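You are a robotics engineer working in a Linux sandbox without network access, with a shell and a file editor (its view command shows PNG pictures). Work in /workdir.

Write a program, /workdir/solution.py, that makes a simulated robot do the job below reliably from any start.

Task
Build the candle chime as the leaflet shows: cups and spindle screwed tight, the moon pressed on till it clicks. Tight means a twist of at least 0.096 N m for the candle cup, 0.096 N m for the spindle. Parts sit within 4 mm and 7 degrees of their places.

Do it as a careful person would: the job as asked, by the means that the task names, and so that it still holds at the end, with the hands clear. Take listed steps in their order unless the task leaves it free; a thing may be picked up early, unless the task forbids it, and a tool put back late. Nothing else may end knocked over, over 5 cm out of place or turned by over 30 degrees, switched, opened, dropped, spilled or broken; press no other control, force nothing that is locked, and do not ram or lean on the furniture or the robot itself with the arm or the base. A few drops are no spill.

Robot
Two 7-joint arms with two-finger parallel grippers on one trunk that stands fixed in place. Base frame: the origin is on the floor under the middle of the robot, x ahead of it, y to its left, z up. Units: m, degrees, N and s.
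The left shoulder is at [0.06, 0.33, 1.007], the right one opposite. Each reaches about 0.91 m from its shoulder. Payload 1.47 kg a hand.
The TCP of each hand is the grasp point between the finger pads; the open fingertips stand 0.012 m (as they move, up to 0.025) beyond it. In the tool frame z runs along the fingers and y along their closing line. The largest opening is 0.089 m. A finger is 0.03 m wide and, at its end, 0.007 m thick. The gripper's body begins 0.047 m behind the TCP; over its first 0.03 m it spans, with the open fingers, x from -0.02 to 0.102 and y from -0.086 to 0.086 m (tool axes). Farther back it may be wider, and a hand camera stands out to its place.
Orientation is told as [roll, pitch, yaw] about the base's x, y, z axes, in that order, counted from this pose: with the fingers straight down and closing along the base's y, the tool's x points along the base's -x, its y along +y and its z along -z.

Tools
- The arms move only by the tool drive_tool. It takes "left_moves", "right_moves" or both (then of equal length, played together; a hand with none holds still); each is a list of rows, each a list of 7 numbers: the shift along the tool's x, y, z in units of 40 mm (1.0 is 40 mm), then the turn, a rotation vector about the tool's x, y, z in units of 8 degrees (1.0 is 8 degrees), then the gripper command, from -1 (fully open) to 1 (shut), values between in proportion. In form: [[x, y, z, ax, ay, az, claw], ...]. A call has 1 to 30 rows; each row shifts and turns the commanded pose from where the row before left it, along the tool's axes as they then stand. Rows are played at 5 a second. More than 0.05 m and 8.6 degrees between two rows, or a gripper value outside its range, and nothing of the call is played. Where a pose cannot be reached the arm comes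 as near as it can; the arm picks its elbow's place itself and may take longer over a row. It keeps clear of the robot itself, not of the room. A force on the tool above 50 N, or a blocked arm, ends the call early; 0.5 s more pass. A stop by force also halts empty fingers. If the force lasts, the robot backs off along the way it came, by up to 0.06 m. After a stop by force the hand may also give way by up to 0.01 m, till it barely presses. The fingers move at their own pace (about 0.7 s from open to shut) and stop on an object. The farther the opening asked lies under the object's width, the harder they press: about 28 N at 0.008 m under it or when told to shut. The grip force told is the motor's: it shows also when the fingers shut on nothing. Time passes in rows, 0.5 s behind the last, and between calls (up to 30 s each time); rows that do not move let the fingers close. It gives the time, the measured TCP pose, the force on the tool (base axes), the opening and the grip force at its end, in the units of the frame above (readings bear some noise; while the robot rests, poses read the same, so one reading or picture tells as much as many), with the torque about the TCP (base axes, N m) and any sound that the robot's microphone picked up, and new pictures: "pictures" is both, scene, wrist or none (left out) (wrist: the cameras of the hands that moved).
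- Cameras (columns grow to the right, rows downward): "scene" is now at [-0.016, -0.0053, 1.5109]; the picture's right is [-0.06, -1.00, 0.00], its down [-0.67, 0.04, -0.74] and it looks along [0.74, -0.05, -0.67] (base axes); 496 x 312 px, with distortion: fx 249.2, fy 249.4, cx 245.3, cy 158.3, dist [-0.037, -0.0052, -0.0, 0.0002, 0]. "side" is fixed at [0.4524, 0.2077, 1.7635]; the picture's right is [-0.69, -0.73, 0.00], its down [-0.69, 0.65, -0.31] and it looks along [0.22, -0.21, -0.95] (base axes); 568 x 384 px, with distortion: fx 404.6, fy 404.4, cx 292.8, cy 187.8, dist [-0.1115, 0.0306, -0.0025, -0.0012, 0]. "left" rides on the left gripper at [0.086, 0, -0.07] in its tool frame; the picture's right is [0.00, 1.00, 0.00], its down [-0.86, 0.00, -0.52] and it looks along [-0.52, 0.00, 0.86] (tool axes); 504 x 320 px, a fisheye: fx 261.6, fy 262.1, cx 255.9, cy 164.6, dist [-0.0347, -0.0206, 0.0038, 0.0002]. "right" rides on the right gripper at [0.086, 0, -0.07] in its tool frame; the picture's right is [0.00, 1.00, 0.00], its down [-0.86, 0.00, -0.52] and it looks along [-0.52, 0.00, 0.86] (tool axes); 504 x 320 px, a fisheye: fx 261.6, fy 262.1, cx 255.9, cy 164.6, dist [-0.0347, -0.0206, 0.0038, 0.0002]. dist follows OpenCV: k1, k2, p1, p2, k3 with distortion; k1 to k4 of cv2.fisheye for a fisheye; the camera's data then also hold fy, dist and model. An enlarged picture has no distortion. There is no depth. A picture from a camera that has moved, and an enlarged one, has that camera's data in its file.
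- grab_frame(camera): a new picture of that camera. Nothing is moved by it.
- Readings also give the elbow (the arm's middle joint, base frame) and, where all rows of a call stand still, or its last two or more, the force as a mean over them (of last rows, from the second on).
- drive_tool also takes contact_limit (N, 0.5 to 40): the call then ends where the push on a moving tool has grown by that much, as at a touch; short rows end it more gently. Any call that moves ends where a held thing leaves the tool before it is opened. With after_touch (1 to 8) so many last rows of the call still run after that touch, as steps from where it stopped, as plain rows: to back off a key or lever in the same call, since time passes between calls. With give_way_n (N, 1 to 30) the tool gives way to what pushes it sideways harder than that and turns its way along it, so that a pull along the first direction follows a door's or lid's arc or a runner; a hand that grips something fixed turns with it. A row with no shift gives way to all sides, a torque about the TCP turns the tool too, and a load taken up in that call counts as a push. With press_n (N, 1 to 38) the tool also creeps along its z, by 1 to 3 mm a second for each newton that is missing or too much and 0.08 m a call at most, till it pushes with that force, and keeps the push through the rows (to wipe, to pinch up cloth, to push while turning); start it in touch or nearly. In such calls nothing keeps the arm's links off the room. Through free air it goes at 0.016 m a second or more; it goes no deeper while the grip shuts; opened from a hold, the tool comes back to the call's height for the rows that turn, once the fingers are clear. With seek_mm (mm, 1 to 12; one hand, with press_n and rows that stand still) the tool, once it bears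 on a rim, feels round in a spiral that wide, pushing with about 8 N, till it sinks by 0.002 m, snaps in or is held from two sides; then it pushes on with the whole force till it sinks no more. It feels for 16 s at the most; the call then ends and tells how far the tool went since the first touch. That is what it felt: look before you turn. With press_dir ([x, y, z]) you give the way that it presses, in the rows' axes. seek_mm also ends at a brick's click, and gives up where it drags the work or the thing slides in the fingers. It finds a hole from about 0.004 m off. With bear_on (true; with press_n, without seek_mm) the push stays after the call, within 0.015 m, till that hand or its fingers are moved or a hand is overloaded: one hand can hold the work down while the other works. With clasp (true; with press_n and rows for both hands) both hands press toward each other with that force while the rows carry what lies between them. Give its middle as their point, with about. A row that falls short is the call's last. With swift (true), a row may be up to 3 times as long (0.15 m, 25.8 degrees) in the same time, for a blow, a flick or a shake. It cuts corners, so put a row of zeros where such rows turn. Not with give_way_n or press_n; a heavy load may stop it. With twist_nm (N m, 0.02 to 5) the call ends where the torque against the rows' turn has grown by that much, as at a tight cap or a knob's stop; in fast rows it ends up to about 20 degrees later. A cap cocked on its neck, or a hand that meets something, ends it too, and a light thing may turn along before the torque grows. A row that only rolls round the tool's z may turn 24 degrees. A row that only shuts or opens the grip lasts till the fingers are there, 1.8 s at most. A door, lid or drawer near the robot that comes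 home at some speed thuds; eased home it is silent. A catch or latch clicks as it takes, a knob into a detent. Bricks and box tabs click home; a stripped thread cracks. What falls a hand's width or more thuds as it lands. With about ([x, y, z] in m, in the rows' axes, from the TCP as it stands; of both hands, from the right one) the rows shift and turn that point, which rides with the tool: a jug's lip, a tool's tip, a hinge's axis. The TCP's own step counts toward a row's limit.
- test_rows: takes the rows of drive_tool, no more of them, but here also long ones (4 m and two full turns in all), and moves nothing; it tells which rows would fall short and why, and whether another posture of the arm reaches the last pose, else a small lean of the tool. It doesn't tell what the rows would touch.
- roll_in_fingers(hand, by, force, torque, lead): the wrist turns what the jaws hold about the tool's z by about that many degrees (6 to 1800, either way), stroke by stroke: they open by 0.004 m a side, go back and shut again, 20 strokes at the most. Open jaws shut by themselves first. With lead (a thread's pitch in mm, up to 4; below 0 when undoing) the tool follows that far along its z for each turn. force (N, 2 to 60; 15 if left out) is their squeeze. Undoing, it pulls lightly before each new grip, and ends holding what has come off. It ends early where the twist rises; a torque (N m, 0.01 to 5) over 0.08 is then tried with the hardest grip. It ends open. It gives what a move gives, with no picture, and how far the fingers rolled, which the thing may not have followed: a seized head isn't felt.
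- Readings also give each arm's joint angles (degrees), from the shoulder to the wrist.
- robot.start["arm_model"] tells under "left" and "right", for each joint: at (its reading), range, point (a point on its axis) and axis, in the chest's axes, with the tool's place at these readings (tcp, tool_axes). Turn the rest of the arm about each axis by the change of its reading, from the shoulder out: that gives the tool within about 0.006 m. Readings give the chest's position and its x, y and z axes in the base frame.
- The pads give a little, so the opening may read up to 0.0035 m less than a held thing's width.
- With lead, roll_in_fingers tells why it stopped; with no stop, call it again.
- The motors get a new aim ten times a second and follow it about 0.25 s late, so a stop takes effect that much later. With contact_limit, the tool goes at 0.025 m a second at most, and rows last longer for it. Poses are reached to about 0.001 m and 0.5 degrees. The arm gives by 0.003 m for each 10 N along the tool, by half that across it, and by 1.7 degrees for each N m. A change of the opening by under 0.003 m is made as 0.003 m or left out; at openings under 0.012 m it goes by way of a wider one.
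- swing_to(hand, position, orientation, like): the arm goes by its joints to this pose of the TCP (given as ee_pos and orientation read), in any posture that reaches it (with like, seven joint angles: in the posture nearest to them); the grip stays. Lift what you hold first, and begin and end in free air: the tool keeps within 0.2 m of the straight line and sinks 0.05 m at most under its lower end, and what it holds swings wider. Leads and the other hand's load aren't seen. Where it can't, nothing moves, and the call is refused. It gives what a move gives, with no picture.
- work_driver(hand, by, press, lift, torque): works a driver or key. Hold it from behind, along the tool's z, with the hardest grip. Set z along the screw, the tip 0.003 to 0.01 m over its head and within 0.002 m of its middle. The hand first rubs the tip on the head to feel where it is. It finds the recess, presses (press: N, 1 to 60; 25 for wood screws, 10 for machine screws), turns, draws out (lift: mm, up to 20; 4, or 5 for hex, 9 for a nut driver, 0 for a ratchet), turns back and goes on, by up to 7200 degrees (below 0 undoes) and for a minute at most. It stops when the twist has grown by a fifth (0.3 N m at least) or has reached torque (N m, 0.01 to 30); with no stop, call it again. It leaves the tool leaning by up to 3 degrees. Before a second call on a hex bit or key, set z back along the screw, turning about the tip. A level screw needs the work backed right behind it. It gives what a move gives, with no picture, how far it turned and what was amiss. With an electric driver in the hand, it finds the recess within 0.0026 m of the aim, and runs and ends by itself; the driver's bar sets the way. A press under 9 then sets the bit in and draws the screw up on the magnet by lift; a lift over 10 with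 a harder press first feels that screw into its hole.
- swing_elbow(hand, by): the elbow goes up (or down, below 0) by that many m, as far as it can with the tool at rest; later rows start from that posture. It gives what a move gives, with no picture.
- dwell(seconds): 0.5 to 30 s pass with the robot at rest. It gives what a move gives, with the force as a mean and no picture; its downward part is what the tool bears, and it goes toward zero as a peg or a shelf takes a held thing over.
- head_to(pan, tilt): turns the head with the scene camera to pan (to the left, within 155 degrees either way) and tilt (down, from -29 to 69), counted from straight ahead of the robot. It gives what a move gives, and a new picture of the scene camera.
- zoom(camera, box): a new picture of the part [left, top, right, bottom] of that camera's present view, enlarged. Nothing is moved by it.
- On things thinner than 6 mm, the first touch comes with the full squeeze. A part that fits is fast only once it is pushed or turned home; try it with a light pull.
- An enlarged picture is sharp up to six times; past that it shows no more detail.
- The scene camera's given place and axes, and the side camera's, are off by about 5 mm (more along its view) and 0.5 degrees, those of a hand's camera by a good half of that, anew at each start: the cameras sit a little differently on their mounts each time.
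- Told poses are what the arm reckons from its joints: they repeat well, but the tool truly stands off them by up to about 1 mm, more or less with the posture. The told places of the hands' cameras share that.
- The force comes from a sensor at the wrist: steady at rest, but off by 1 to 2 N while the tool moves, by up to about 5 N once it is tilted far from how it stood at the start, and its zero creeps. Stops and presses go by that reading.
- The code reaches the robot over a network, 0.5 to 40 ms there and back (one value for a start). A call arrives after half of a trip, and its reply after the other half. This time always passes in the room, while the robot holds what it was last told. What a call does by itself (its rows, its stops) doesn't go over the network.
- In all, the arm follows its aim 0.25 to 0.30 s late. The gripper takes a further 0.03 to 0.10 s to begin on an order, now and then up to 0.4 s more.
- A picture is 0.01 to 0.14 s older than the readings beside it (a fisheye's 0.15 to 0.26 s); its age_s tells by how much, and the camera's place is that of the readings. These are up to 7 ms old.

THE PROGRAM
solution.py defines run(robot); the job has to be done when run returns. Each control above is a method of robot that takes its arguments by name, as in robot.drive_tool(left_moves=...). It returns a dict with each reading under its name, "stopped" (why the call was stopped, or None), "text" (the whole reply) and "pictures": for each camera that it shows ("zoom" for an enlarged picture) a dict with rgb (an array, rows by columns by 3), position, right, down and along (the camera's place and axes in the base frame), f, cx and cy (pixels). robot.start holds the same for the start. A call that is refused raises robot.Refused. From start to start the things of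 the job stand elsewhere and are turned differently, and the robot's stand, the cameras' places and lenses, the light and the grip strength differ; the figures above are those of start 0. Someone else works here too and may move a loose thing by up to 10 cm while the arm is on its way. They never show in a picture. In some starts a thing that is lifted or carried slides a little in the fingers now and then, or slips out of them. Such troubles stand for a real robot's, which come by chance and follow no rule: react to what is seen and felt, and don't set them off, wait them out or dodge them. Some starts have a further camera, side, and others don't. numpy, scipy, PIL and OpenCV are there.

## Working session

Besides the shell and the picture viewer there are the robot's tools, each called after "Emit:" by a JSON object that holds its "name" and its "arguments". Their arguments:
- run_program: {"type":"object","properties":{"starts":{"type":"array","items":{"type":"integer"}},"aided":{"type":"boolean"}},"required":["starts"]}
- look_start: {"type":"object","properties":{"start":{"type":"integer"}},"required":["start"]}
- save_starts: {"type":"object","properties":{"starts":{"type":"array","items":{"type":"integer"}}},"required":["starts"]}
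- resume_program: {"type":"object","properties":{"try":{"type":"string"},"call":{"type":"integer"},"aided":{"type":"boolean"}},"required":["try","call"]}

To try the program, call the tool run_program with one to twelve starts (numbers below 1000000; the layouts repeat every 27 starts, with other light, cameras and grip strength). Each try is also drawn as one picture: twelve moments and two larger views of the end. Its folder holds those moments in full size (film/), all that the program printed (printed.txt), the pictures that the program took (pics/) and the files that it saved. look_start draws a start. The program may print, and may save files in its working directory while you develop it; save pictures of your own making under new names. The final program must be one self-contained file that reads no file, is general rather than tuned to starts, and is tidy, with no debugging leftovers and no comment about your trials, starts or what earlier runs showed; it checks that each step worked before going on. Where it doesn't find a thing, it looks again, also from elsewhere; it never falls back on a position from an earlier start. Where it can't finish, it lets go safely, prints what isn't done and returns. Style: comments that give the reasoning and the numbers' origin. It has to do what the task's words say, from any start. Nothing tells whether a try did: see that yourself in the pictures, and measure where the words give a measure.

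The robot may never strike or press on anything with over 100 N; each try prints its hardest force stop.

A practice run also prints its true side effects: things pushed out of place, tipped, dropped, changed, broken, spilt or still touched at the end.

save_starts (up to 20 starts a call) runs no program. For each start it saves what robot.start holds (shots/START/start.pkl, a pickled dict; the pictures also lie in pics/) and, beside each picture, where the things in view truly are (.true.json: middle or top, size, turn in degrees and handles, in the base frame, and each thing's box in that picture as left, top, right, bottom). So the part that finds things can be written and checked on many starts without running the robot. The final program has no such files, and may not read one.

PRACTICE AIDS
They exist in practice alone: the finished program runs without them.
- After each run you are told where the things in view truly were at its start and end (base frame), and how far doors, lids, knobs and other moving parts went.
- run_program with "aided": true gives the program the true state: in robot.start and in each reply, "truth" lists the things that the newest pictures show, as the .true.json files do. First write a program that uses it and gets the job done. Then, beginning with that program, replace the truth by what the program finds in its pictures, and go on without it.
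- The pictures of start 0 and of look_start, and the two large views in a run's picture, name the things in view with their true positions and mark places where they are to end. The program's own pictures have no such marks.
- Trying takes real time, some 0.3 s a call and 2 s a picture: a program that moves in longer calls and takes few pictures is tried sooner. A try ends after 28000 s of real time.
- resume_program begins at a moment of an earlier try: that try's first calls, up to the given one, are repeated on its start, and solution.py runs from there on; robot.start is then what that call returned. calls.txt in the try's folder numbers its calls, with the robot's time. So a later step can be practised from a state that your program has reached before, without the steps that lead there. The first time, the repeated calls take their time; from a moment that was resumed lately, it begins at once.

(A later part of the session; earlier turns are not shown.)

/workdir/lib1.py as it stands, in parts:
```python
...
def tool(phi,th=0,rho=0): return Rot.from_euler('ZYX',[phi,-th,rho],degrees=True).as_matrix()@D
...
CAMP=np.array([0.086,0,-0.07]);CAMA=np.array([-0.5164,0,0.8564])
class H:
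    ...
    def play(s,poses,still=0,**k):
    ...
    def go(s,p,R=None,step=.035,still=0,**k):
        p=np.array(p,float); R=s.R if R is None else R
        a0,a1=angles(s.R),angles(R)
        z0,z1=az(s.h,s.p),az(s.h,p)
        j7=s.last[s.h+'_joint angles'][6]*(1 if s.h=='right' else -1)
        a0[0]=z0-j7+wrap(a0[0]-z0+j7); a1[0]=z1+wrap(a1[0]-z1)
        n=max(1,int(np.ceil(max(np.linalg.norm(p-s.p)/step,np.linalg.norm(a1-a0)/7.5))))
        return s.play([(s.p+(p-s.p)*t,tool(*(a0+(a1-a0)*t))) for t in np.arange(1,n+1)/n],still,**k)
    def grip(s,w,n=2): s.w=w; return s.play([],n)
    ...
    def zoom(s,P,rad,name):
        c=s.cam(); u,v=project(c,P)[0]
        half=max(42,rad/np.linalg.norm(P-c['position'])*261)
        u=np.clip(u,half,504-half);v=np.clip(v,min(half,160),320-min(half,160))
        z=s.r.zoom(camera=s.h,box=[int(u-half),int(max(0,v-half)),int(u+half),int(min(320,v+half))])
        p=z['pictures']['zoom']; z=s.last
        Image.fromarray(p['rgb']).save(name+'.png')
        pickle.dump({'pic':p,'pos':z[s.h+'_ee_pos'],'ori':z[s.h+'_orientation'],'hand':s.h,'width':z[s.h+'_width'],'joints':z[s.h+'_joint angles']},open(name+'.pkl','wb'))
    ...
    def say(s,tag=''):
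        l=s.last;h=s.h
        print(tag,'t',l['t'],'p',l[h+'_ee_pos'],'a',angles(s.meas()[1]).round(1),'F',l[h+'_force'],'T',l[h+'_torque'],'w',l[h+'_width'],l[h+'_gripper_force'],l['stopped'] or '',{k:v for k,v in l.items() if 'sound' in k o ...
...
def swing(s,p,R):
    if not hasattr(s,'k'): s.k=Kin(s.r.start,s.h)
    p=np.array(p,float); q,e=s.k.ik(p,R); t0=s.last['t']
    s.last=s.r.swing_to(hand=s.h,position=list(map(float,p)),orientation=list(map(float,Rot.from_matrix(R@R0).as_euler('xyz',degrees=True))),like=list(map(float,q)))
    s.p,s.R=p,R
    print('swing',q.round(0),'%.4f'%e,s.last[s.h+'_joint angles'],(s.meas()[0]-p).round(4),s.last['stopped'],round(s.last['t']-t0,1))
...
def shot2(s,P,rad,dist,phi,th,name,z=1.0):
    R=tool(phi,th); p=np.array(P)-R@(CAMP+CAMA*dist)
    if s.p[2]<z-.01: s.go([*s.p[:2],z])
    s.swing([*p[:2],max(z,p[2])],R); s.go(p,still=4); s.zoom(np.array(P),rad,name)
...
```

```bash
cd /workdir && cat geo.py && cat models.py && cat ex.py
```

```text
import numpy as np, cv2
from scipy.spatial.transform import Rotation as Rot
np.set_printoptions(precision=4,suppress=True,linewidth=150)
MM=1e-3
def pose(p=(0,0,0),R=np.eye(3)):
    T=np.eye(4);T[:3,:3]=R;T[:3,3]=p;return T
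def rot(axes,*deg): return Rot.from_euler(axes,deg if len(deg)>1 else deg[0],degrees=True).as_matrix()
def apply(T,P): return P@T[:3,:3].T+T[:3,3]
def unit(v): return v/(np.linalg.norm(v,axis=-1,keepdims=True)+1e-12)
def lathe(profile,at=(0,0),n=36):
    a=np.arange(n)*2*np.pi/n
    return np.array([np.c_[at[0]+r*np.cos(a),at[1]+r*np.sin(a),np.full(n,z)] for r,z in profile])
def block(profile,at=(0,0)):
    return np.array([[(at[0]+i*x,at[1]+j*y,z) for i,j in((1,1),(-1,1),(-1,-1),(1,-1))] for x,y,z in profile],float)
def square(profile): return block([(r,r,z) for r,z in profile])
def box(x,y,z0,z1,at=(0,0)): return block([(0,0,z0),(x,y,z0),(x,y,z1),(0,0,z1)],at)
class Mesh:
    def __init__(s,*lofts,step=1.0):
        tris,pts,tan,n1,n2,ln=[],[],[],[],[],[]
        for V in lofts:
            V=V*MM; W=np.roll(V,-1,1)
            a,b,c,d=V[:-1],W[:-1],W[1:],V[1:]
            N=np.cross(c-a,d-b)
            if (N*(a+b+c+d-4*V.mean((0,1)))).sum()<0: N=-N; b,d=d,b
            tris+=[np.stack([a,b,c],2).reshape(-1,3,3),np.stack([a,c,d],2).reshape(-1,3,3)]
            N=unit(N)
            for p,q,f,g in((V[1:-1],W[1:-1],N[:-1],N[1:]),(V[:-1],V[1:],np.roll(N,1,1),N)):
                p,q,f,g=(x.reshape(-1,3) for x in(p,q,f,g))
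                L=np.linalg.norm(q-p,axis=1); k=np.ceil(L/(step*MM)-1e-6).astype(int)*((f*g).sum(1)<.9999)
                i=np.repeat(np.arange(len(k)),k); t=(np.arange(len(i))-np.repeat(np.cumsum(k)-k,k)+.5)/k[i]
                pts.append(p[i]+(q-p)[i]*t[:,None]);tan.append((q-p)[i]/k[i,None]);n1.append(f[i]);n2.append(g[i])
        s.tris,s.pts,s.tan,s.n1,s.n2=map(np.concatenate,(tris,pts,tan,n1,n2))
        s.tris=s.tris[np.linalg.norm(np.cross(s.tris[:,1]-s.tris[:,0],s.tris[:,2]-s.tris[:,0]),axis=1)>1e-12]
        s.sharp=(s.n1*s.n2).sum(1)<.87
    def edges(s,eye):
        ray=eye-s.pts; f1=(s.n1*ray).sum(1)>0; f2=(s.n2*ray).sum(1)>0
        return np.flatnonzero((f1!=f2)|(s.sharp&f1))
class View:
    def __init__(s,pic,fix=np.eye(4)):
        s.rgb=pic['rgb'];s.f=pic['f'];s.c=np.array([pic['cx'],pic['cy']])
        s.told=pose(pic['position'],Rot.from_matrix(np.c_[pic['right'],pic['down'],pic['along']]).as_matrix())
        s.T=s.told@fix
        s.img=cv2.GaussianBlur(np.log(s.rgb.astype(np.float32)+25),(0,0),1.0)
    def pix(s,P,T=None):
        T=s.T if T is None else T
        q=(P-T[:3,3])@T[:3,:3]
        return q[...,:2]/np.maximum(q[...,2:],1e-3)*s.f+s.c
    def ray(s,uv):
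        uv=np.array(uv,float)
        return np.concatenate([(uv-s.c)/s.f,np.ones(uv.shape[:-1]+(1,))],-1)@s.T[:3,:3].T
    def inside(s,uv,m=3): return ((uv>m)&(uv<np.array(s.rgb.shape[1::-1])-1-m)).all(-1)
    def hidden(s,P,tris,slack=.6*MM):
        eye=s.T[:3,3]; t=tris-eye; d=P-eye; dist=np.linalg.norm(d,axis=1); d=d/dist[:,None]
        N=np.cross(t[:,1]-t[:,0],t[:,2]-t[:,0]); h=(N*t[:,0]).sum(1); t,N,h=t[h<0],N[h<0],h[h<0]
        hit=np.ones((len(P),len(t)),bool)
        for k in range(3): hit&=d@unit(np.cross(t[:,k],t[:,k-1])).T>-1e-7
        i,j=np.nonzero(hit); out=np.zeros(len(P),bool)
        nd=(d[i]*N[j]).sum(1); gap=dist[i]-h[j]/np.minimum(nd,-1e-15)
        out[i[(gap>slack)&(gap*-nd>.05*MM*np.linalg.norm(N[j],axis=1))]]=True
        return out
    def outline(s,mesh,T,others=(),most=500):
        i=mesh.edges(apply(np.linalg.inv(T),s.T[:3,3]))
        P=apply(T,mesh.pts[i]); uv=s.pix(P); t=s.pix(apply(T,mesh.pts[i]+mesh.tan[i]))-uv
        L=np.linalg.norm(t,axis=1)*s.inside(uv); c=np.cumsum(L)
        if not len(c) or c[-1]<10: return np.zeros((0,3)),np.zeros((0,2))
        k=np.unique(np.searchsorted(c,np.arange(1,c[-1],max(2,c[-1]/most))))
        k=k[~s.hidden(P[k],np.concatenate([apply(T,mesh.tris),*others]))]
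        return mesh.pts[i[k]],unit(t[k])@[[0,1],[-1,0]]
    def steps(s,uv,n,reach):
        k=np.arange(-reach-2,reach+3); t=n@[[0,-1],[1,0]]
        g=(uv[:,None]+n[:,None]*k[:,None]).astype(np.float32)
        prof=sum(cv2.remap(s.img,g+(t[:,None]*o).astype(np.float32),None,cv2.INTER_LINEAR,borderMode=cv2.BORDER_REPLICATE) for o in(-2,0,2))/3
        e=np.linalg.norm(prof[:,2:]-prof[:,:-2],axis=2)/2
        a,b,c=e[:,:-2],e[:,1:-1],e[:,2:]
        peak=(b>a)&(b>=c)
        at=k[2:-2]+np.where(peak,(a-c)/np.minimum(2*(a-2*b+c),-1e-9),0)
        return at,peak*b**2/(b**2+.04**2)
def shift(x): return pose(x[:3],Rot.from_rotvec(x[3:6]).as_matrix())
def settle(pix,items,x,sigma,widths,x0=None):
    """items: (view,pts,normals); pix(x,k)->pixels"""
    x=np.array(x,float); x0=x.copy() if x0 is None else x0; sigma=np.array(sigma,float); free=np.flatnonzero(sigma>0)
    uv=[pix(x,k) for k in range(len(items))]
    m=[v.steps(u,n,int(2.5*widths[0])+1) for (v,_,n),u in zip(items,uv)]
    at,st=np.concatenate([a for a,_ in m]),np.concatenate([b for _,b in m]); n=np.concatenate([i[2] for i in items]); uv=np.concatenate(uv)
    def off(x): return ((np.concatenate([pix(x,k) for k in range(len(items))])-uv)*n).sum(1)
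    J=np.stack([off(x+np.eye(len(x))[j]*1e-5)/1e-5*sigma[j] for j in free],1)
    y0=(x0-x)[free]/sigma[free]; y=np.zeros(len(free))
    for w in widths:
        for _ in range(3):
            r=at-(J@y)[:,None]; g=st*np.exp(-.5*(r/w)**2); g/=g.sum(1,keepdims=True)+.15
            a=g.sum(1); H=(J.T*a)@J/(4*w*w)+np.eye(len(y))
            y+=np.linalg.solve(H,J.T@(g*r).sum(1)/(4*w*w)+y0-y)
    x[free]+=y*sigma[free]
    r=at-(J@y)[:,None]
    return x,(st*np.exp(-.5*(r/1.2)**2)).max(1),np.sqrt(np.diag(np.linalg.inv(H)))*sigma[free]
def draw(v,items,sc=1):
    im=cv2.resize(np.clip(v.rgb*1.3,0,255).astype(np.uint8),None,fx=sc,fy=sc,interpolation=cv2.INTER_CUBIC)
    for mesh,T,*o in items:
        P,n=v.outline(mesh,T,o,700)
        for u in v.pix(apply(T,P)): 
            x,y=np.round((u+.5)*sc-.5).astype(int); im[y:y+1,x:x+1]=(0,255,255)
    return im[::-1,::-1]
def sheet(ims,cols,out='pics/m.png'):
    H=max(i.shape[0] for i in ims);W=max(i.shape[1] for i in ims)
    o=np.zeros((H*((len(ims)+cols-1)//cols),W*cols,3),np.uint8)
    for k,i in enumerate(ims): o[k//cols*H:k//cols*H+i.shape[0],k%cols*W:k%cols*W+i.shape[1]]=i
    cv2.imwrite(out,o[...,::-1])
from geo import *
def turned(V,deg,axes='z'): return V@rot(axes,deg).T
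def plate(outline,t,centre):
    o=np.array(outline,float); c=np.tile(centre,(len(o),1))
    return np.array([np.c_[p[:,0],np.full(len(o),y),p[:,1]] for p,y in((c,-t/2),(o,-t/2),(o,t/2),(c,t/2))])
def base(r=85,h=8,rb=2.5,s=43,sr=2.7,sh=8,q=13,qh=22,qc=1,hi=6.4,hc=1.5):
    a=np.radians([0,22,45,68,90])
    L=[lathe([(0,0),(r-1,0),(r,1)]+[(r-rb+rb*np.cos(t),h-rb+rb*np.sin(t)) for t in a]+[(0,h)],n=120),
       square([(q,h),(q,h+qh-qc),(q-qc,h+qh),(hi+hc,h+qh),(hi,h+qh-hc),(hi,h),(0,h)])]
    L+=[lathe([(sr,h),(sr,h+sh-1),(sr-.6,h+sh),(0,h+sh)],(i*s,j*s),18) for i in(1,-1) for j in(1,-1)]
    return Mesh(*L)
def cup(rf=9.5,z1=10,z2=12,z3=13.5,R=14.5,rb=10.5,h=31,rc=8,ri=6.5,c=1.5,fl=14):
    return Mesh(lathe([(0,0),(rf,0),(rf,z1),(R,z2),(R,z3),(rb,z3),(rb,h),(rc,h),(ri,h-c),(ri,fl),(0,fl)]))
def column(t=6,th=22,r=7.5,z1=113,z2=116,z3=119,R=11,k=5,kz=124,sr=2.9,h=135):
    ring=lambda z:[(r,z-2),(r+.7,z),(r,z+2)]
    return Mesh(square([(0,0),(t,0),(t,th),(0,th)]),lathe([(0,th),(r,th)]+ring(25)+ring(31)+ring(101.5)+ring(107.5)+[(r,z1),(R,z2),(R,z3),(0,z3)]),
      square([(k,z3),(k,kz-1.5),(k-1,kz),(0,kz)]),lathe([(sr,kz),(sr,h-1.2),(sr-.7,h),(0,h)],n=18))
def bar(L=62,W=10,t=5,k=5.4,d=54,pr=5,ph=21,r=2,h=34,c=3):
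    return Mesh(block([(k,k,0),(L,W,0),(L,W,t),(k,k,t),(k,k,0)]),*[lathe([(pr,t),(pr,ph),(r,ph),(r,h-c),(.6,h),(0,h)],(i*d,0),24) for i in(1,-1)])
def spindle(R=10,z1=14,z2=18,r=4.3,z3=68,rp=2.5,h=114,c=3):
    return Mesh(lathe([(0,0),(R,0),(R,z1),(r,z2),(r,z3),(rp,z3),(rp,h-c),(.8,h),(0,h)]))
def candle(r=6,z1=83,z2=90,rt=2,h=95):
    return Mesh(lathe([(0,0),(r,0),(r,z1),(rt,z2),(.5,z2),(.5,h),(0,h)]))
def bell(R=17.8,z1=5,r2=16.6,z2=10,r3=13.5,z3=14,r4=8,z4=16.3,hr=2.5,h=17):
    return Mesh(lathe([(0,14),(R-2,5),(R-1.5,0),(R,0),(R,z1),((R+r2)/2+.25,(z1+z2)/2),(r2,z2),((r2+r3)/2+.25,(z2+z3)/2+.2),(r3,z3),(r4,z4),(hr,h),(hr,h-2),(0,h-2)]))
def carrier(hr=7.5,h=16,hi=2.9,d=78,er=6,eh=9,ei=2.2,ec=3.3,aw=3.5,a0=.5,a1=2.5):
    L=[lathe([(hi,0),(hr,0),(hr,h),(hi,h),(hi,0)])]
    for a in(90,210,330):
        L+=[turned(lathe([(ei,0),(er,0),(er,eh),(ec,eh),(ei,eh-1.2),(ei,0)],(d,0),24),a),turned(box(d/2-5.5,aw,a0,a1,(d/2+.5,0)),a)]
    return Mesh(*L)
def striker(rr=1.75,cz=63,ct=3,cr=6,nr=1.75,sz=80.5,so=15,si=7,t=2):
    a=np.radians(90+36*np.arange(10)); r=np.where(np.arange(10)%2,si,so)
    return Mesh(lathe([(0,0),(rr,0),(rr,cz),(cr,cz),(cr,cz+ct),(nr,cz+ct),(nr,sz-si+1),(0,sz-si+1)],n=24),plate(np.c_[r*np.cos(a),sz+r*np.sin(a)],t,(0,sz)))
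def vane(hr=8,h=20,hi=2.9,w0=2.5,w1=11,r1=50,L=54,w2=8,bz=5,pitch=28,z0=0):
    o=[(7,-w0),(r1,-w1),(L,-w2),(L,w2),(r1,w1),(7,w0)]
    b=turned(plate(o,1,(30,0)),90+pitch,'x')+(0,0,bz)
    return Mesh(lathe([(hi,z0),(hr,z0),(hr,h),(hi,h),(hi,z0)]),*[turned(b,45*k) for k in range(8)])
def moon(hr=7,h=14,nz=17,nr=2,cz=28.5,ro=13,cx=0.,ri=10,ix=6,t=2.5,hi=2.6):
    # crescent = disc (cx,cz,ro) less disc (cx+ix,cz,ri)
    x=(ro*ro-ri*ri+ix*ix)/(2*ix); y=np.sqrt(ro*ro-x*x)
    a=np.linspace(np.arctan2(y,x),2*np.pi-np.arctan2(y,x),25); b=np.linspace(np.arctan2(y,x-ix),2*np.pi-np.arctan2(y,x-ix),25)
    O=np.c_[cx+ro*np.cos(a),cz+ro*np.sin(a)]; I=np.c_[cx+ix+ri*np.cos(b),cz+ri*np.sin(b)]
    V=np.stack([np.c_[p[:,0],np.full(25,s*t/2),p[:,1]] for p,s in((O,-1),(O,1),(I,1),(I,-1))],1)
    return Mesh(lathe([(0,10),(hi,10),(hi,0),(hr,0),(hr,h),(nr,nz),(0,nz)]),V)
def wood(x=75,y=11,h=66,c=1): return Mesh(block([(0,0,0),(x,y,0),(x,y,h-c),(x-c,y-c,h),(0,0,h)]))
import inspect
def defaults(f): return {k:float(p.default) for k,p in inspect.signature(f).parameters.items()}
def run(robot):
    L,R=H(robot,'left'),H(robot,'right')
    L.swing([0.45,0.35,1.05],tool(0))
    R.shot2([0.837,-0.04,0.776],.07,.2,10,40,'bar_top')
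    R.shot2([0.782,-0.255,0.77],.08,.25,0,31,'carrier_top')
    R.shot2([0.64,-0.245,0.755],.03,.22,0,25,'moon_top')
    R.shot2([0.635,-0.19,0.765],.02,.2,0,15,'cup_top')
    R.shot2([0.513,-0.139,0.75],.02,.2,20,10,'bell_top')
    R.shot2([0.642,-0.375,0.82],.09,.24,0,20,'strk_top')
    R.shot2([0.642,-0.375,0.82],.02,.16,0,20,'star_top')
    R.shot2([0.642,-0.375,0.81],.09,.26,90,-10,'strk_side')
    R.shot2([0.66,-0.3,0.81],.07,.24,-90,0,'spindle_top')
    R.swing([0.45,-0.35,1.05],tool(0))
    L.shot2([0.792,0.2,0.771],.06,.22,-10,31,'vane_top')
    L.shot2([0.662,0.27,0.80],.11,.28,0,20,'rack_top')
    L.shot2([0.662,0.27,0.80],.11,.3,-90,0,'rack_side')
    # own fingers against the table
    L.swing([0.55,0.1,1.05],tool(0))
    for w in (.089,.06,.04,.022,.012,0):
        L.grip(w,6); L.zoom(L.p,.06,'fing%d'%(w*1000))
    L.swing([0.45,0.10,1.05],tool(120,-58)); L.grip(.089)
    c=L.cam(); P=c['position']+c['along']*.3
    for phi in (30,120):
        R.swing(P-[0,0,.05],tool(phi))
        for w in (.089,.04,.012):
            R.grip(w,6); L.last=R.last; L.zoom(P,.11,'grip%d_%d'%(phi,w*1000)); print(R.last['right_ee_pos'],R.last['right_orientation'],R.last['right_width'])
```

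View /workdir/start0/pics/000_scene.png

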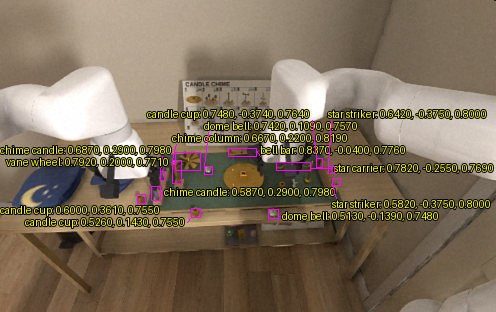

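```bash
cd /workdir && cat t1.py t3.py dimfit.py m180.py mont.py showtruth.py; ls runs runs/008_start0 runs/009_start0 runs/005*; ls shots/0 shots/0/pics
```

```text
from dimfit import *
from models import *
R='runs/008_start0/';R2='runs/009_start0/'
names=['baseR%d'%k for k in range(8)]+['baseL%d'%k for k in range(5)]+['stud','socket']
ds=[load(R,n) for n in names]; vs=[View(d['pic']) for d in ds]; gr=[d['hand'] for d in ds]
fx=pickle.load(open(R+'fix.pk','rb'))
T=pose([.692,-.04,.749])
dims,T,fx=dimfit(base,defaults(base),T,vs,fx,gr,[.005,.005,.002,0,0,.02],1,.0005,sig_dim=.3,sched=((8,5,3),(4,2.5,1.5),(2,1.2,.8),(1.2,.8)),fixed=['s','qc','rb'])
pickle.dump(fx,open(R+'fix2.pk','wb'))
m=base(**dims); ims=[draw(vs[13],[(m,T)])]
def job(f,T,names,sp=[.003,.003,.001,0,0,0],fixed=(),show=2,occ=(),w=14,**kw):
    print('==',f.__name__)
    ds=[load(r,n) for r,n in names]; vs=[View(d['pic']) for d in ds]; gr=[d['hand'] for d in ds]
    for v in vs: v.occ=occ
    d={**defaults(f),**kw}
    _,T,_=dimfit(f,d,T,vs,fx,gr,sp,0,.0007,sched=((w,w*.7,w*.5),(8,5,3)),fixed=list(d),verbose=False)
    d,T,_=dimfit(f,d,T,vs,fx,gr,sp,0,.0007,sched=((8,5,3),(5,3,2),(4,2.5,1.5),(2,1.2,.8)),fixed=fixed)
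    m=f(**d); ims.extend(draw(v,[(m,T,*occ)]) for v in vs[:show]); return m,T
Z=lambda a:rot('z',a)
if __name__=='__main__':
    job(cup,pose([.526,.143,.74]),[(R,'cup_side')],fixed=['R','rc','ri','c','fl'])
    job(cup,pose([.645,-.198,.749]),[(R2,'cup_top'),(R2,'spindle_top'),(R,'carrier_side'),('runs/003_start0/','cup')][:3],[.01,.01,.001,0,0,0],show=1,w=30)
    job(column,pose([.667,.22,.751]),[(R,'column_side'),(R,'coltop_side'),(R2,'rack_top'),(R2,'rack_side')],[.003,.003,.001,0,0,.02],fixed=['h'])
    job(bar,pose([.837,-.04,.759],Z(-90)),[(R,'bar_side'),(R2,'bar_top')],[.003,.003,.001,0,0,.02])
    job(spindle,pose([.662,-.30,.749]),[(R,'spindle_side'),(R2,'spindle_top'),(R2,'strk_top'),(R2,'strk_side')],[.01,.01,.001,0,0,0],w=25)
    job(candle,pose([.587,.29,.751]),[(R,'candle_side'),(R2,'rack_side')],show=1,fixed=['h'])
    job(bell,pose([.513,-.139,.74]),[(R,'bell_side'),(R2,'bell_top')])
    sheet(ims,4)
from t1 import *
ims.clear()
job(cup,pose([.622,-.187,.749]),[(R2,'cup_top'),(R2,'spindle_top')],[.005,.005,.001,0,0,0],show=1,w=14,fixed=['rf','z1','z2','z3','h'],z1=9.5,z2=11.5,z3=13)
job(bar,pose([.837,-.04,.759],Z(-90)),[(R,'bar_side'),(R2,'bar_top')],[.003,.003,.001,0,0,.02],d=52,t=4.5,ph=21.2,show=0,w=8)
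job(spindle,pose([.652,-.30,.749]),[(R,'spindle_side'),(R2,'spindle_top'),(R2,'strk_top'),(R2,'strk_side')],[.002,.002,.0005,0,0,0],show=0,R=12,z1=15,z2=19,r=4.8,z3=72,h=122)
job(carrier,pose([.782-.0195,-.255,.761],Z(-90)),[(R2,'carrier_top'),(R,'carrier_side'),(R2,'spindle_top')],[.003,.003,.001,0,0,.02],er=6.5,eh=10,hr=8,show=0,a0=0,a1=2,aw=4,fixed=['a0'])
job(vane,pose([.792,.2,.761]),[(R2,'vane_top'),(R,'vane_side'),(R,'column_side')][:2],[.003,.003,.001,0,0,.02],fixed=['z0'],show=0,pitch=22,h=21)
job(column,pose([.667,.22,.751]),[(R,'column_side'),(R,'coltop_side'),(R2,'rack_top'),(R2,'rack_side')],[.003,.003,.001,0,0,.02],fixed=['h'],show=0)
job(candle,pose([.587,.29,.751]),[(R,'candle_side'),(R2,'rack_side')],[.003,.003,.0002,0,0,0],show=0,z1=87,z2=95,h=100)
Rm=Z(25)@rot('y',-90-8)@Z(90)
for Rm in (Z(25)@rot('y',-90-8)@Z(-90),):
  m,T=job(moon,pose([.6624,-.2405,.757],Rm),[(R2,'moon_top'),(R2,'spindle_top'),(R,'carrier_side'),(R,'spindle_side'),(R2,'strk_top')],[.003,.003,.001,.1,.1,.1],show=3,w=16,ro=14,cz=30,ri=10.5)
  print(T)
for n in ['grip30_89','grip30_12','grip120_89','grip120_12']:
    v=View(load(R2,n)['pic'],fx['left']); phi=int(n[4:].split('_')[0])
    Tt=pose([.5483,-.0695,.9587],Z(phi)@np.diag([1,-1,-1]))
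    g=(np.arange(504)-252)*.0005; z=(np.arange(504)-400)*.0005
    P=np.zeros((504,504,3)); P[...,2]=z[:,None]; P[...,0 if phi==30 else 1]=g[None,:]
    im=cv2.remap(np.clip(v.rgb*1.6,0,255).astype(np.uint8),v.pix(apply(Tt,P)).astype(np.float32),None,cv2.INTER_LINEAR)
    im[0::40,::2]=(0,255,255);im[::2,12::40]=(0,255,255);im[400,:]=(255,0,0);im[:,252]=(255,0,0)
    ims.append(im); print(apply(np.linalg.inv(Tt),v.T[:3,3]))
sheet(ims,4)
from geo import *
import pickle
def load(R,n): return pickle.load(open(R+n+'.pkl','rb'))
def dimfit(make,dims,T,views,fixes,groups,sig_pose,sig_fix=0,sig_view=0,sig_dim=1.,sched=((8,5,3),(4,2.5,1.5),(2,1.2,.8),(1.2,.8)),fixed=(),verbose=True):
    """make(**dims)->Mesh ; views list; groups[k] = key in fixes"""
    keys=[k for k in dims if k not in fixed]; gs=list(fixes)
    nv=len(views)
    x=np.r_[np.zeros(6),[dims[k] for k in keys],np.zeros(6*len(gs)),np.zeros(3*nv)]; x0=x.copy()
    sig=np.r_[sig_pose,np.ones(len(keys))*sig_dim,np.tile(np.r_[[.003]*3,[.006]*3]*sig_fix,len(gs)),np.ones(3*nv)*sig_view]
    o1=6+len(keys); o2=o1+6*len(gs)
    def camT(x,k):
        g=gs.index(groups[k]); return pose(x[o2+3*k:o2+3*k+3])@views[k].told@fixes[groups[k]]@shift(x[o1+6*g:o1+6*g+6])
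    def Tof(x): return pose(T[:3,3]+x[:3],Rot.from_rotvec(x[3:6]).as_matrix()@T[:3,:3])
    for widths in sched:
        cur={**dims,**dict(zip(keys,x[6:o1]))}; m=make(**cur); dm=[]
        for k in keys:
            for e in(1e-4,-1e-4):
                m2=make(**{**cur,k:cur[k]+e})
                if len(m2.pts)==len(m.pts): dm.append((m2.pts-m.pts)/e);break
            else: print('topology',k); dm.append(0*m.pts)
        dm=np.array(dm).reshape(len(keys),len(m.pts),3); items=[];ds=[]
        from scipy.spatial import cKDTree
        tr=cKDTree(m.pts)
        for k,v in enumerate(views):
            v.T=camT(x,k); P,n=v.outline(m,Tof(x),getattr(v,'occ',()),900); items.append((v,P,n)); ds.append(dm[:,tr.query(P)[1]])
        xs=x.copy()
        def pix(x,k): return views[k].pix(apply(Tof(x),items[k][1]+np.tensordot(x[6:o1]-xs[6:o1],ds[k],1)),camT(x,k))
        x,sc,sd=settle(pix,items,x,sig,widths,x0)
    cur={**dims,**dict(zip(keys,x[6:o1]))}
    for k,v in enumerate(views): v.T=camT(x,k)
    nf={g:fixes[g]@shift(x[o1+6*i:o1+6*i+6]) for i,g in enumerate(gs)}
    if verbose:
        print('score %.2f'%sc.mean(),'pos',Tof(x)[:3,3],'rot',Rot.from_matrix(Tof(x)[:3,:3]).as_euler('ZYX',degrees=True).round(2),{k:round(float(v),2) for k,v in cur.items()})
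        if sig_fix: print({g:np.r_[f[:3,3]*1e3,np.degrees(Rot.from_matrix(f[:3,:3]).as_rotvec())].round(2) for g,f in nf.items()})
        if sig_view: print('view off',(x[o2:].reshape(-1,3)*1e3).round(2).tolist())
    return cur,Tof(x),nf
import sys
from PIL import Image
R,cols=sys.argv[1],int(sys.argv[2]); ns=sys.argv[3:]
o=Image.new('RGB',(504*cols,504*((len(ns)+cols-1)//cols)))
for k,n in enumerate(ns): o.paste(Image.open(f'{R}/{n}.png').rotate(180),(504*(k%cols),504*(k//cols)))
o.save('pics/m.png')
import sys
from PIL import Image
# usage: mont.py out cols scale files...
out,cols,sc=sys.argv[1],int(sys.argv[2]),float(sys.argv[3])
ims=[Image.open(f).convert('RGB') for f in sys.argv[4:]]
ims=[i.resize((int(i.width*sc),int(i.height*sc)),Image.LANCZOS) for i in ims]
W=max(i.width for i in ims);H=max(i.height for i in ims)
o=Image.new('RGB',(W*cols,H*((len(ims)+cols-1)//cols)))
for k,i in enumerate(ims): o.paste(i,(k%cols*W,k//cols*H))
o.save(out)
import json,glob,sys
for s in sys.argv[1:]:
    seen={}
    for f in sorted(glob.glob(f'shots/{s}/pics/*.true.json')):
        d=json.load(open(f))
        for t in d['things']:
            seen[(t['name'],tuple(t.get('centre',t.get('top',[]))))]={k:v for k,v in t.items() if k not in('box','name')}
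        ex={k:v for k,v in d.items() if k not in('things','time_s')}
        if ex: print(ex)
    print('---',s, [f.split('/')[-1] for f in glob.glob(f'shots/{s}/pics/*.true.json')])
    for k in sorted(seen): print(k[0],seen[k])
runs:
002_start0
003_start0
004_start1
004_start2
004_start3
004_start4
004_start5
004_start6
005_start10
005_start11
005_start12
005_start13
005_start7
005_start8
005_start9
006_start0
007_start0
008_start0
009_start0

runs/005_start10:
calls.txt
film
film.png
pics
printed.txt
solution.py
tray.png

runs/005_start11:
calls.txt
film
film.png
pics
printed.txt
solution.py
tray.png

runs/005_start12:
calls.txt
film
film.png
pics
printed.txt
solution.py
tray.png

runs/005_start13:
calls.txt
film
film.png
pics
printed.txt
solution.py
tray.png

runs/005_start7:
calls.txt
film
film.png
pics
printed.txt
solution.py
tray.png

runs/005_start8:
calls.txt
film
film.png
pics
printed.txt
solution.py
tray.png

runs/005_start9:
calls.txt
film
film.png
pics
printed.txt
solution.py
tray.png

runs/008_start0:
bar_side.pkl
bar_side.png
bar_top.pkl
bar_top.png
baseL0.pkl
baseL0.png
baseL1.pkl
baseL1.png
baseL2.pkl
baseL2.png
baseL3.pkl
baseL3.png
baseL4.pkl
baseL4.png
baseR0.pkl
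baseR0.png
baseR1.pkl
baseR1.png
baseR2.pkl
baseR2.png
baseR3.pkl
baseR3.png
baseR4.pkl
baseR4.png
baseR5.pkl
baseR5.png
baseR6.pkl
baseR6.png
baseR7.pkl
baseR7.png
bell_side.pkl
bell_side.png
calls.txt
candle_side.pkl
candle_side.png
carrier_side.pkl
carrier_side.png
carrier_top.pkl
carrier_top.png
coltop_side.pkl
coltop_side.png
column_side.pkl
column_side.png
cup_side.pkl
cup_side.png
film
film.png
fix.pk
fix2.pk
moon_top.pkl
moon_top.png
pics
printed.txt
rack_top.pkl
rack_top.png
socket.pkl
socket.png
solution.py
spindle_side.pkl
spindle_side.png
star_side.pkl
star_side.png
strk_top.pkl
strk_top.png
stud.pkl
stud.png
vane_side.pkl
vane_side.png
vane_top.pkl
vane_top.png

runs/009_start0:
bar_top.pkl
bar_top.png
bell_top.pkl
bell_top.png
calls.txt
carrier_top.pkl
carrier_top.png
cup_top.pkl
cup_top.png
film
film.png
fing0.pkl
fing0.png
fing12.pkl
fing12.png
fing22.pkl
fing22.png
fing40.pkl
fing40.png
fing60.pkl
fing60.png
fing89.pkl
fing89.png
grip120_12.pkl
grip120_12.png
grip120_40.pkl
grip120_40.png
grip120_89.pkl
grip120_89.png
grip30_12.pkl
grip30_12.png
grip30_40.pkl
grip30_40.png
grip30_89.pkl
grip30_89.png
moon_top.pkl
moon_top.png
pics
printed.txt
rack_side.pkl
rack_side.png
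rack_top.pkl
rack_top.png
solution.py
spindle_top.pkl
spindle_top.png
star_top.pkl
star_top.png
strk_side.pkl
strk_side.png
strk_top.pkl
strk_top.png
vane_top.pkl
vane_top.png
shots/0:
pics
start.pkl

shots/0/pics:
000_left.json
000_left.png
000_left.true.json
000_right.json
000_right.png
000_right.true.json
000_scene.json
000_scene.png
000_scene.true.json
000_side.json
000_side.png
000_side.true.json
```

```bash
cd /workdir && python m180.py runs/009_start0 4 bar_top carrier_top moon_top cup_top strk_top spindle_top vane_top rack_top; python -c "
from PIL import Image
im=Image.open('runs/005_start12/tray.png');print(im.size)"; ls runs/002_start0 runs/003_start0
```

```text
(496, 312)
runs/002_start0:
calls.txt
film
film.png
leaf.png
leaf1.png
leaf2.png
pics
printed.txt
r0.png
r1.png
r2.png
r3.png
s0.png
solution.py
tray.png

runs/003_start0:
bar.pkl
bar.png
base.pkl
base.png
bell.pkl
bell.png
calls.txt
candle.pkl
candle.png
carrier.pkl
carrier.png
coltop.pkl
coltop.png
column.pkl
column.png
cup.pkl
cup.png
film
film.png
moon.pkl
moon.png
pics
printed.txt
solution.py
spindle.pkl
spindle.png
strk.pkl
strk.png
strk2.pkl
strk2.png
vane.pkl
vane.png
```

View /workdir/pics/m.png

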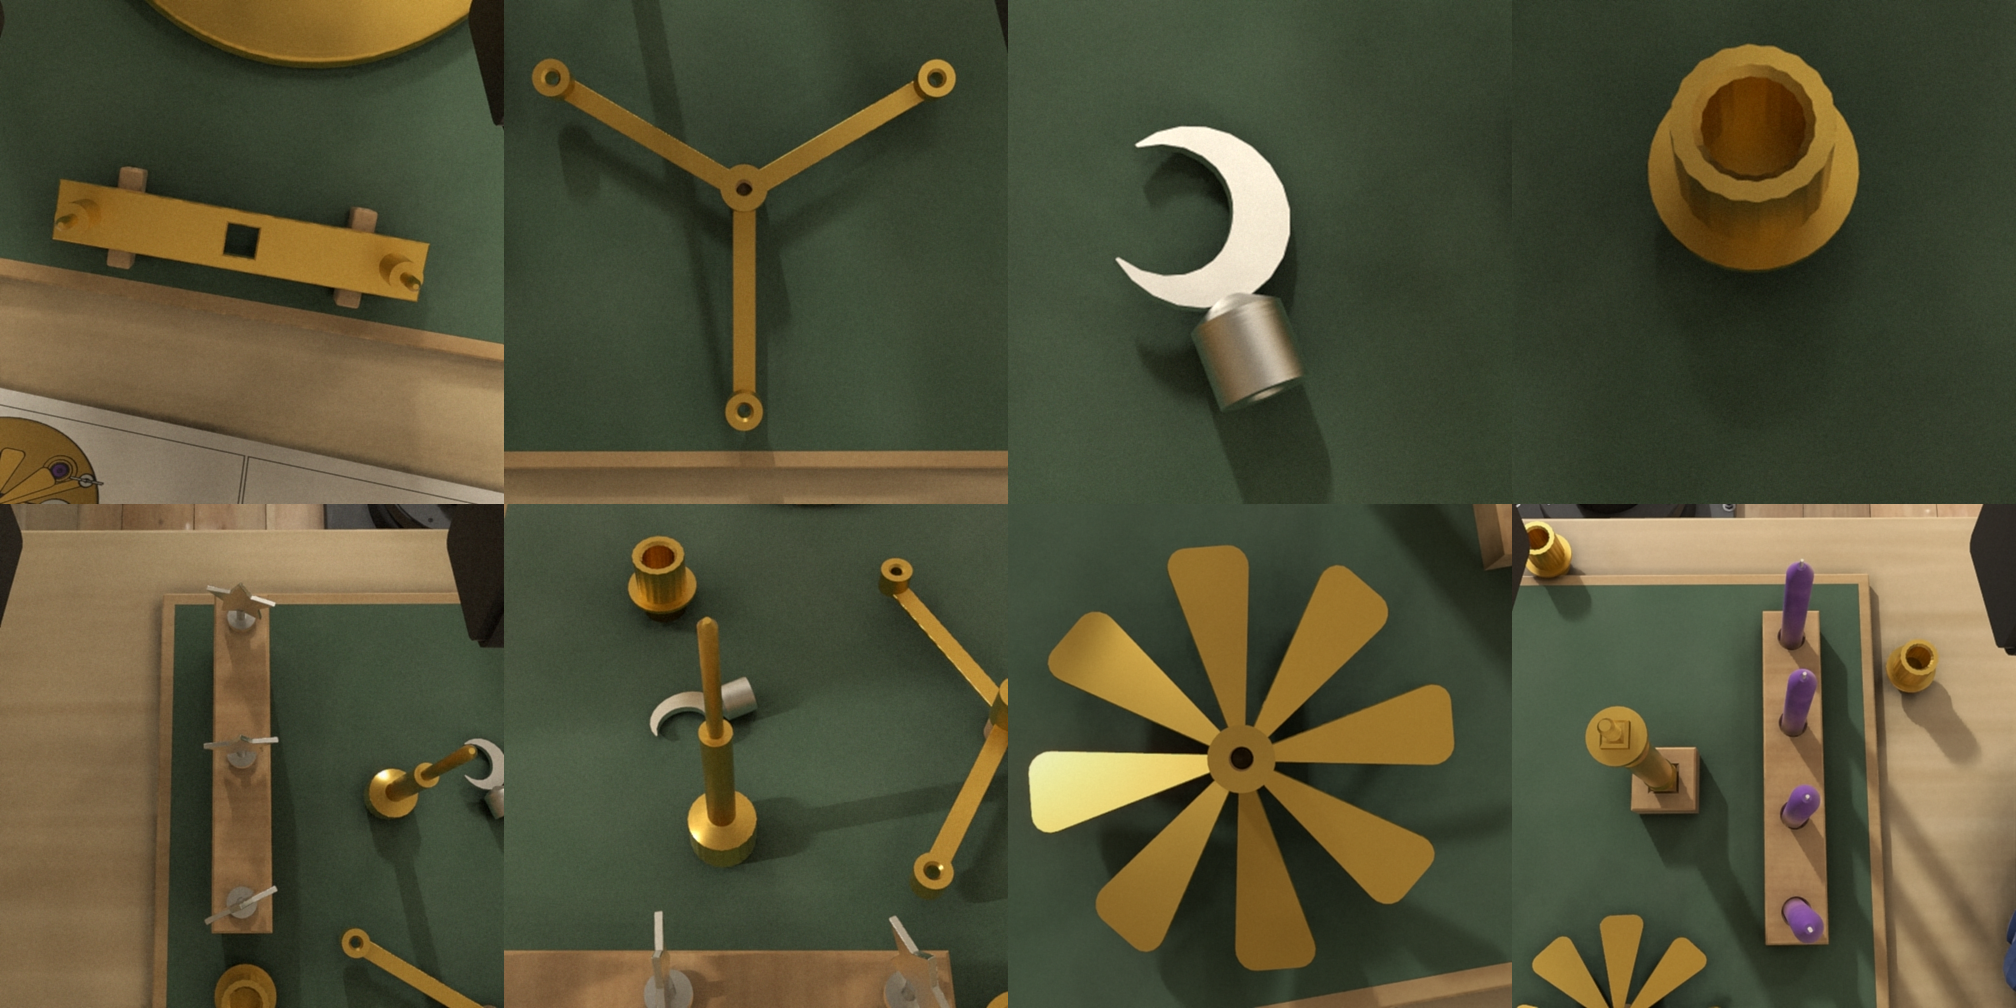

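View /workdir/runs/005_start12/tray.png

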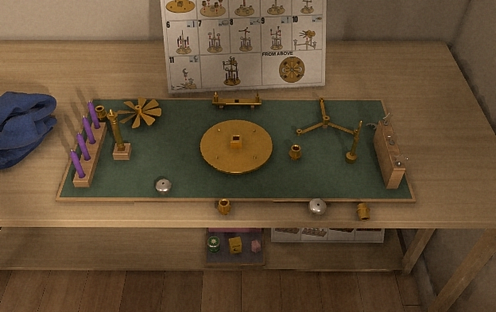

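```bash
cd /workdir && python mont.py pics/m.png 3 1.3 runs/002_start0/leaf.png runs/002_start0/leaf1.png runs/002_start0/leaf2.png; python showtruth.py 0; cat runs/009_start0/printed.txt | tail -30
```

```text
--- 0 ['000_side.true.json', '000_scene.true.json', '000_right.true.json', '000_left.true.json']
bell bar {'centre': [0.837, -0.04, 0.776], 'size': [0.124, 0.02, 0.034], 'yaw': -90.0, 'tilt': 0, 'foot_top_z': [0.759, 0.793]}
candle cup {'centre': [0.526, 0.143, 0.755], 'size': [0.029, 0.029, 0.031], 'yaw': -19.0, 'tilt': 0, 'foot_top_z': [0.74, 0.771]}
candle cup {'centre': [0.6, 0.361, 0.755], 'size': [0.029, 0.029, 0.031], 'yaw': 58.0, 'tilt': 0, 'foot_top_z': [0.74, 0.771]}
candle cup {'centre': [0.748, -0.374, 0.764], 'size': [0.029, 0.029, 0.031], 'yaw': 23.0, 'tilt': 0, 'foot_top_z': [0.749, 0.78]}
chime candle {'centre': [0.587, 0.29, 0.798], 'size': [0.012, 0.012, 0.095], 'yaw': -90.0, 'tilt': 0, 'foot_top_z': [0.751, 0.846]}
chime candle {'centre': [0.637, 0.29, 0.798], 'size': [0.012, 0.012, 0.095], 'yaw': -90.0, 'tilt': 0, 'foot_top_z': [0.751, 0.846]}
chime candle {'centre': [0.687, 0.29, 0.798], 'size': [0.012, 0.012, 0.095], 'yaw': -90.0, 'tilt': 0, 'foot_top_z': [0.751, 0.846]}
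chime candle {'centre': [0.737, 0.29, 0.798], 'size': [0.012, 0.012, 0.095], 'yaw': -90.0, 'tilt': 0, 'foot_top_z': [0.751, 0.846]}
chime column {'centre': [0.667, 0.22, 0.819], 'size': [0.022, 0.022, 0.135], 'yaw': -90.0, 'tilt': 0, 'foot_top_z': [0.751, 0.886]}
dome bell {'centre': [0.513, -0.139, 0.748], 'size': [0.036, 0.034, 0.017], 'yaw': 46.0, 'tilt': 0, 'foot_top_z': [0.74, 0.757]}
dome bell {'centre': [0.742, 0.109, 0.757], 'size': [0.036, 0.034, 0.017], 'yaw': -17.0, 'tilt': 0, 'foot_top_z': [0.749, 0.766]}
star carrier {'centre': [0.782, -0.255, 0.769], 'size': [0.148, 0.13, 0.016], 'yaw': -90.0, 'tilt': 0, 'foot_top_z': [0.761, 0.777]}
star striker {'centre': [0.582, -0.375, 0.8], 'size': [0.029, 0.012, 0.095], 'yaw': -105.0, 'tilt': 0, 'foot_top_z': [0.753, 0.848]}
star striker {'centre': [0.642, -0.375, 0.8], 'size': [0.029, 0.012, 0.095], 'yaw': -85.0, 'tilt': 0, 'foot_top_z': [0.753, 0.848]}
star striker {'centre': [0.702, -0.375, 0.8], 'size': [0.029, 0.012, 0.095], 'yaw': -65.0, 'tilt': 0, 'foot_top_z': [0.753, 0.848]}
vane wheel {'centre': [0.792, 0.2, 0.771], 'size': [0.108, 0.108, 0.021], 'yaw': -90.0, 'tilt': 0, 'foot_top_z': [0.761, 0.782]}
swing [ -3. -17.   0. 121.  -0.  76.  -3.] 0.0000 [-1.5, -17.1, -1.2, 120.8, -0.5, 76.4, -2.5] [ 0.0001 -0.0001  0.0002] None 3.8
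swing [ 25.  37.  -4.  76. -12.  28.  22.] 0.0000 [25.8, 37.3, -4.9, 76.0, -11.5, 28.0, 21.2] [ 0.0002 -0.0003  0.0006] None 7.8
swing [ 8. 22. -1. 95. -6. 32. 11.] 0.0000 [7.8, 21.6, -1.0, 95.8, -5.8, 31.5, 11.0] [ 0.0004  0.0007 -0.0005] None 1.1
swing [ 10.   1.  -0. 120.  -7.  35.  15.] 0.0000 [10.0, 0.4, -0.3, 120.3, -7.3, 34.7, 14.9] [-0.0007  0.     -0.0004] None 1.4
swing [ 15.  10.  -0. 104.  -5.  52.  18.] 0.0000 [12.4, 9.8, 2.8, 104.0, -5.7, 51.6, 18.2] [ 0.0002 -0.001  -0.0001] None 1.8
swing [ 23.  -4.   0. 119.  -1.  55.   3.] 0.0000 [18.2, -4.4, 4.8, 119.3, -0.2, 55.0, 2.9] [-0.0001  0.0007  0.0001] None 1.1
swing [ -5.   5.   0. 112.   3.  43.  -7.] 0.0000 [3.0, 5.1, -8.2, 112.3, 3.4, 42.9, -7.0] [ 0.0001 -0.0007 -0.0003] None 1.5
swing [ -5.   2.   0. 116.   3.  42.  -7.] 0.0000 [2.9, 2.2, -8.1, 115.8, 2.9, 42.2, -6.8] [ 0.0002 -0.0002 -0.0004] None 0.8
swing [  8.  22.  -1.  83. -10.  76. -81.] 0.0000 [4.8, 22.2, 2.4, 82.7, -11.0, 76.5, -80.3] [0.     0.0002 0.    ] None 2.2
swing [-1. 25.  0. 78.  0. 77. 89.] 0.0000 [0.0, 25.5, -1.0, 77.6, 0.5, 77.0, 88.9] [0.0001 0.0006 0.    ] None 4.0
swing [ -3. -17.  -0. 121.   0.  76.  -3.] 0.0000 [-3.4, -17.4, 0.4, 121.2, 0.2, 76.0, -3.1] [-0.0001 -0.0004 -0.0007] None 2.7
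swing [10. 25. -0. 91. -0. 33.  0.] 0.0000 [9.8, 25.0, 0.4, 90.6, -1.0, 33.4, 0.9] [ 0.0001 -0.0002  0.    ] None 52.7
swing [  7.  10.  -0. 105.  -3.  44.   8.] 0.0000 [8.9, 10.4, -2.6, 105.4, -2.3, 44.3, 7.5] [-0.0002 -0.0012  0.0001] None 1.7
swing [ 12.  29.  -0.  72.  -0.  79. -78.] 0.0000 [11.1, 29.1, 1.5, 72.1, -0.6, 78.7, -77.5] [ 0.0003 -0.0006  0.    ] None 2.4
swing [25. 12. -0. 88. -0. 80. 25.] 0.0000 [25.4, 12.3, -0.3, 88.1, 0.1, 79.5, 25.0] [-0.0001  0.0001 -0.0003] None 2.8
swing [ 36. -30. -11. 149.  71.  27.  87.] 0.0000 [35.6, -29.8, -11.1, 149.3, 71.7, 26.6, 86.0] [ 0.0004  0.0003 -0.0002] None 2.3
swing [28. 16.  0. 98.  0. 66. -2.] 0.0000 [27.0, 16.4, 1.5, 97.5, -0.5, 66.1, -1.4] [-0.0004  0.0014 -0.0006] None 35.6
[0.5486, -0.0697, 0.9587] [0.1, 0.0, -150.0] 0.0887
[0.5486, -0.0696, 0.9587] [0.1, 0.0, -150.0] 0.0396
[0.5486, -0.0696, 0.9587] [0.1, 0.0, -150.0] 0.0115
swing [ 28.  16.   0.  98.   0.  66. -92.] 0.0000 [25.1, 16.2, 3.4, 97.8, -1.0, 65.9, -91.2] [ 0.     -0.0003 -0.0003] None 2.6
[0.548, -0.0694, 0.9588] [0.1, 0.0, -60.0] 0.0884
[0.548, -0.0694, 0.9588] [0.1, 0.0, -60.0] 0.0403
[0.548, -0.0694, 0.9588] [0.1, 0.0, -60.0] 0.0124
```

View /workdir/pics/m.png

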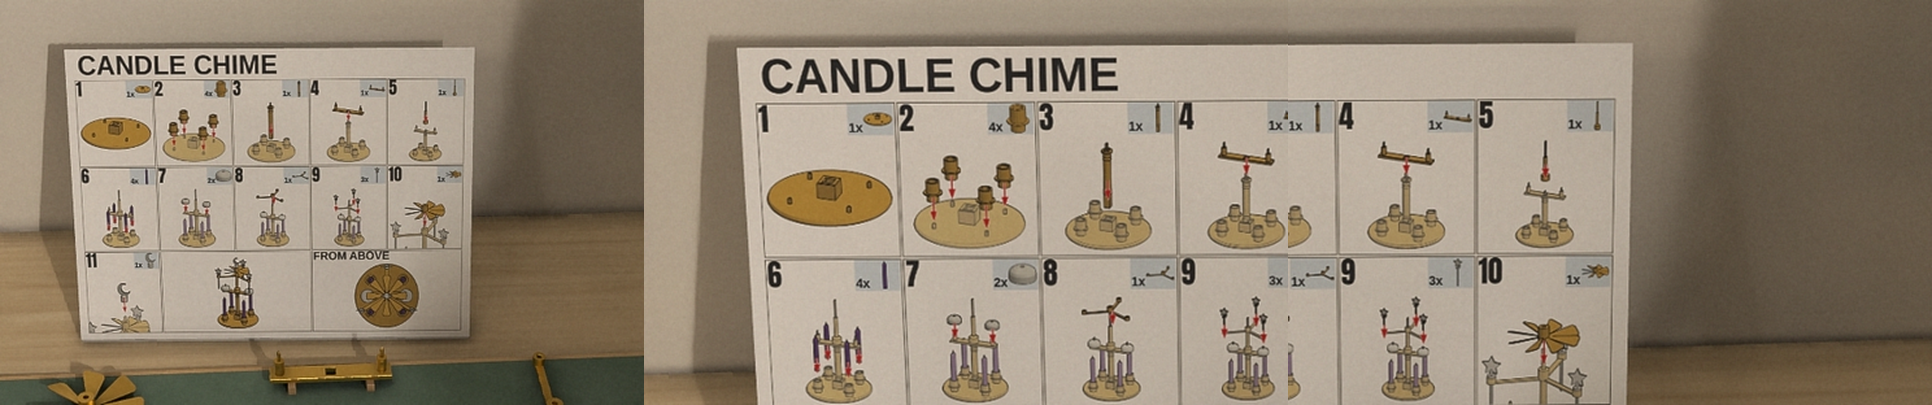

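```bash
cd /workdir && cat > ex.py <<'EOF'
def tip(w): return .012+np.sqrt(.055**2-(w/2-.0088)**2)-.042
def run(robot):
    L,R=H(robot,'left'),H(robot,'right')
    R.swing([0.45,-0.35,1.05],tool(0))
    L.swing([0.526,0.143,.9],tool(0)); L.grip(.04,4)
    L.go([.526,.143,.74+.015+.025],still=2); L.say('down')
    L.grip(0,6); L.say('grip')
    L.go([.526,.143,.95],still=3); L.say('up')
    L.zoom(L.p-[0,0,.02],.03,'inhand')
    # underside
    L.swing([.5,.1,1.05],tool(-80,80)); 
    P=L.p+L.R[:,2]*.04
    Rr=tool(-100,-62); R.swing(P-Rr@(CAMP+CAMA*.2),Rr); R.play([],4); R.zoom(P,.02,'under')
    R.swing([0.45,-0.35,1.05],tool(0))
    S=np.array([.649,.003,.757])
    L.swing([*S[:2],.9],tool(-30))
    R.shot2(S+[0,0,.012],.03,.22,-110,-48,'obs0')
    L.go(S+[0,0,.04+.012],still=4); L.say('hover'); R.zoom(S+[0,0,.012],.03,'obs1'); L.zoom(S+[0,0,.02],.03,'own1')
    L.go(S+[0,0,.04],step=.001,contact_limit=3); L.say('touch'); print(L.last['text'][:300])
    L.play([],4); L.say('rest'); R.zoom(S+[0,0,.012],.03,'obs2')
    for k in range(6):
        L.last=robot.roll_in_fingers(hand='left',by=360,lead=0.8,force=15,torque=.12); L.say('roll'); print(L.last['text'][:600])
        R.zoom(S+[0,0,.012],.03,'obs%d'%(3+k))
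EOF
cat lib1.py ex.py > solution.py
```

```text
(no output)
```

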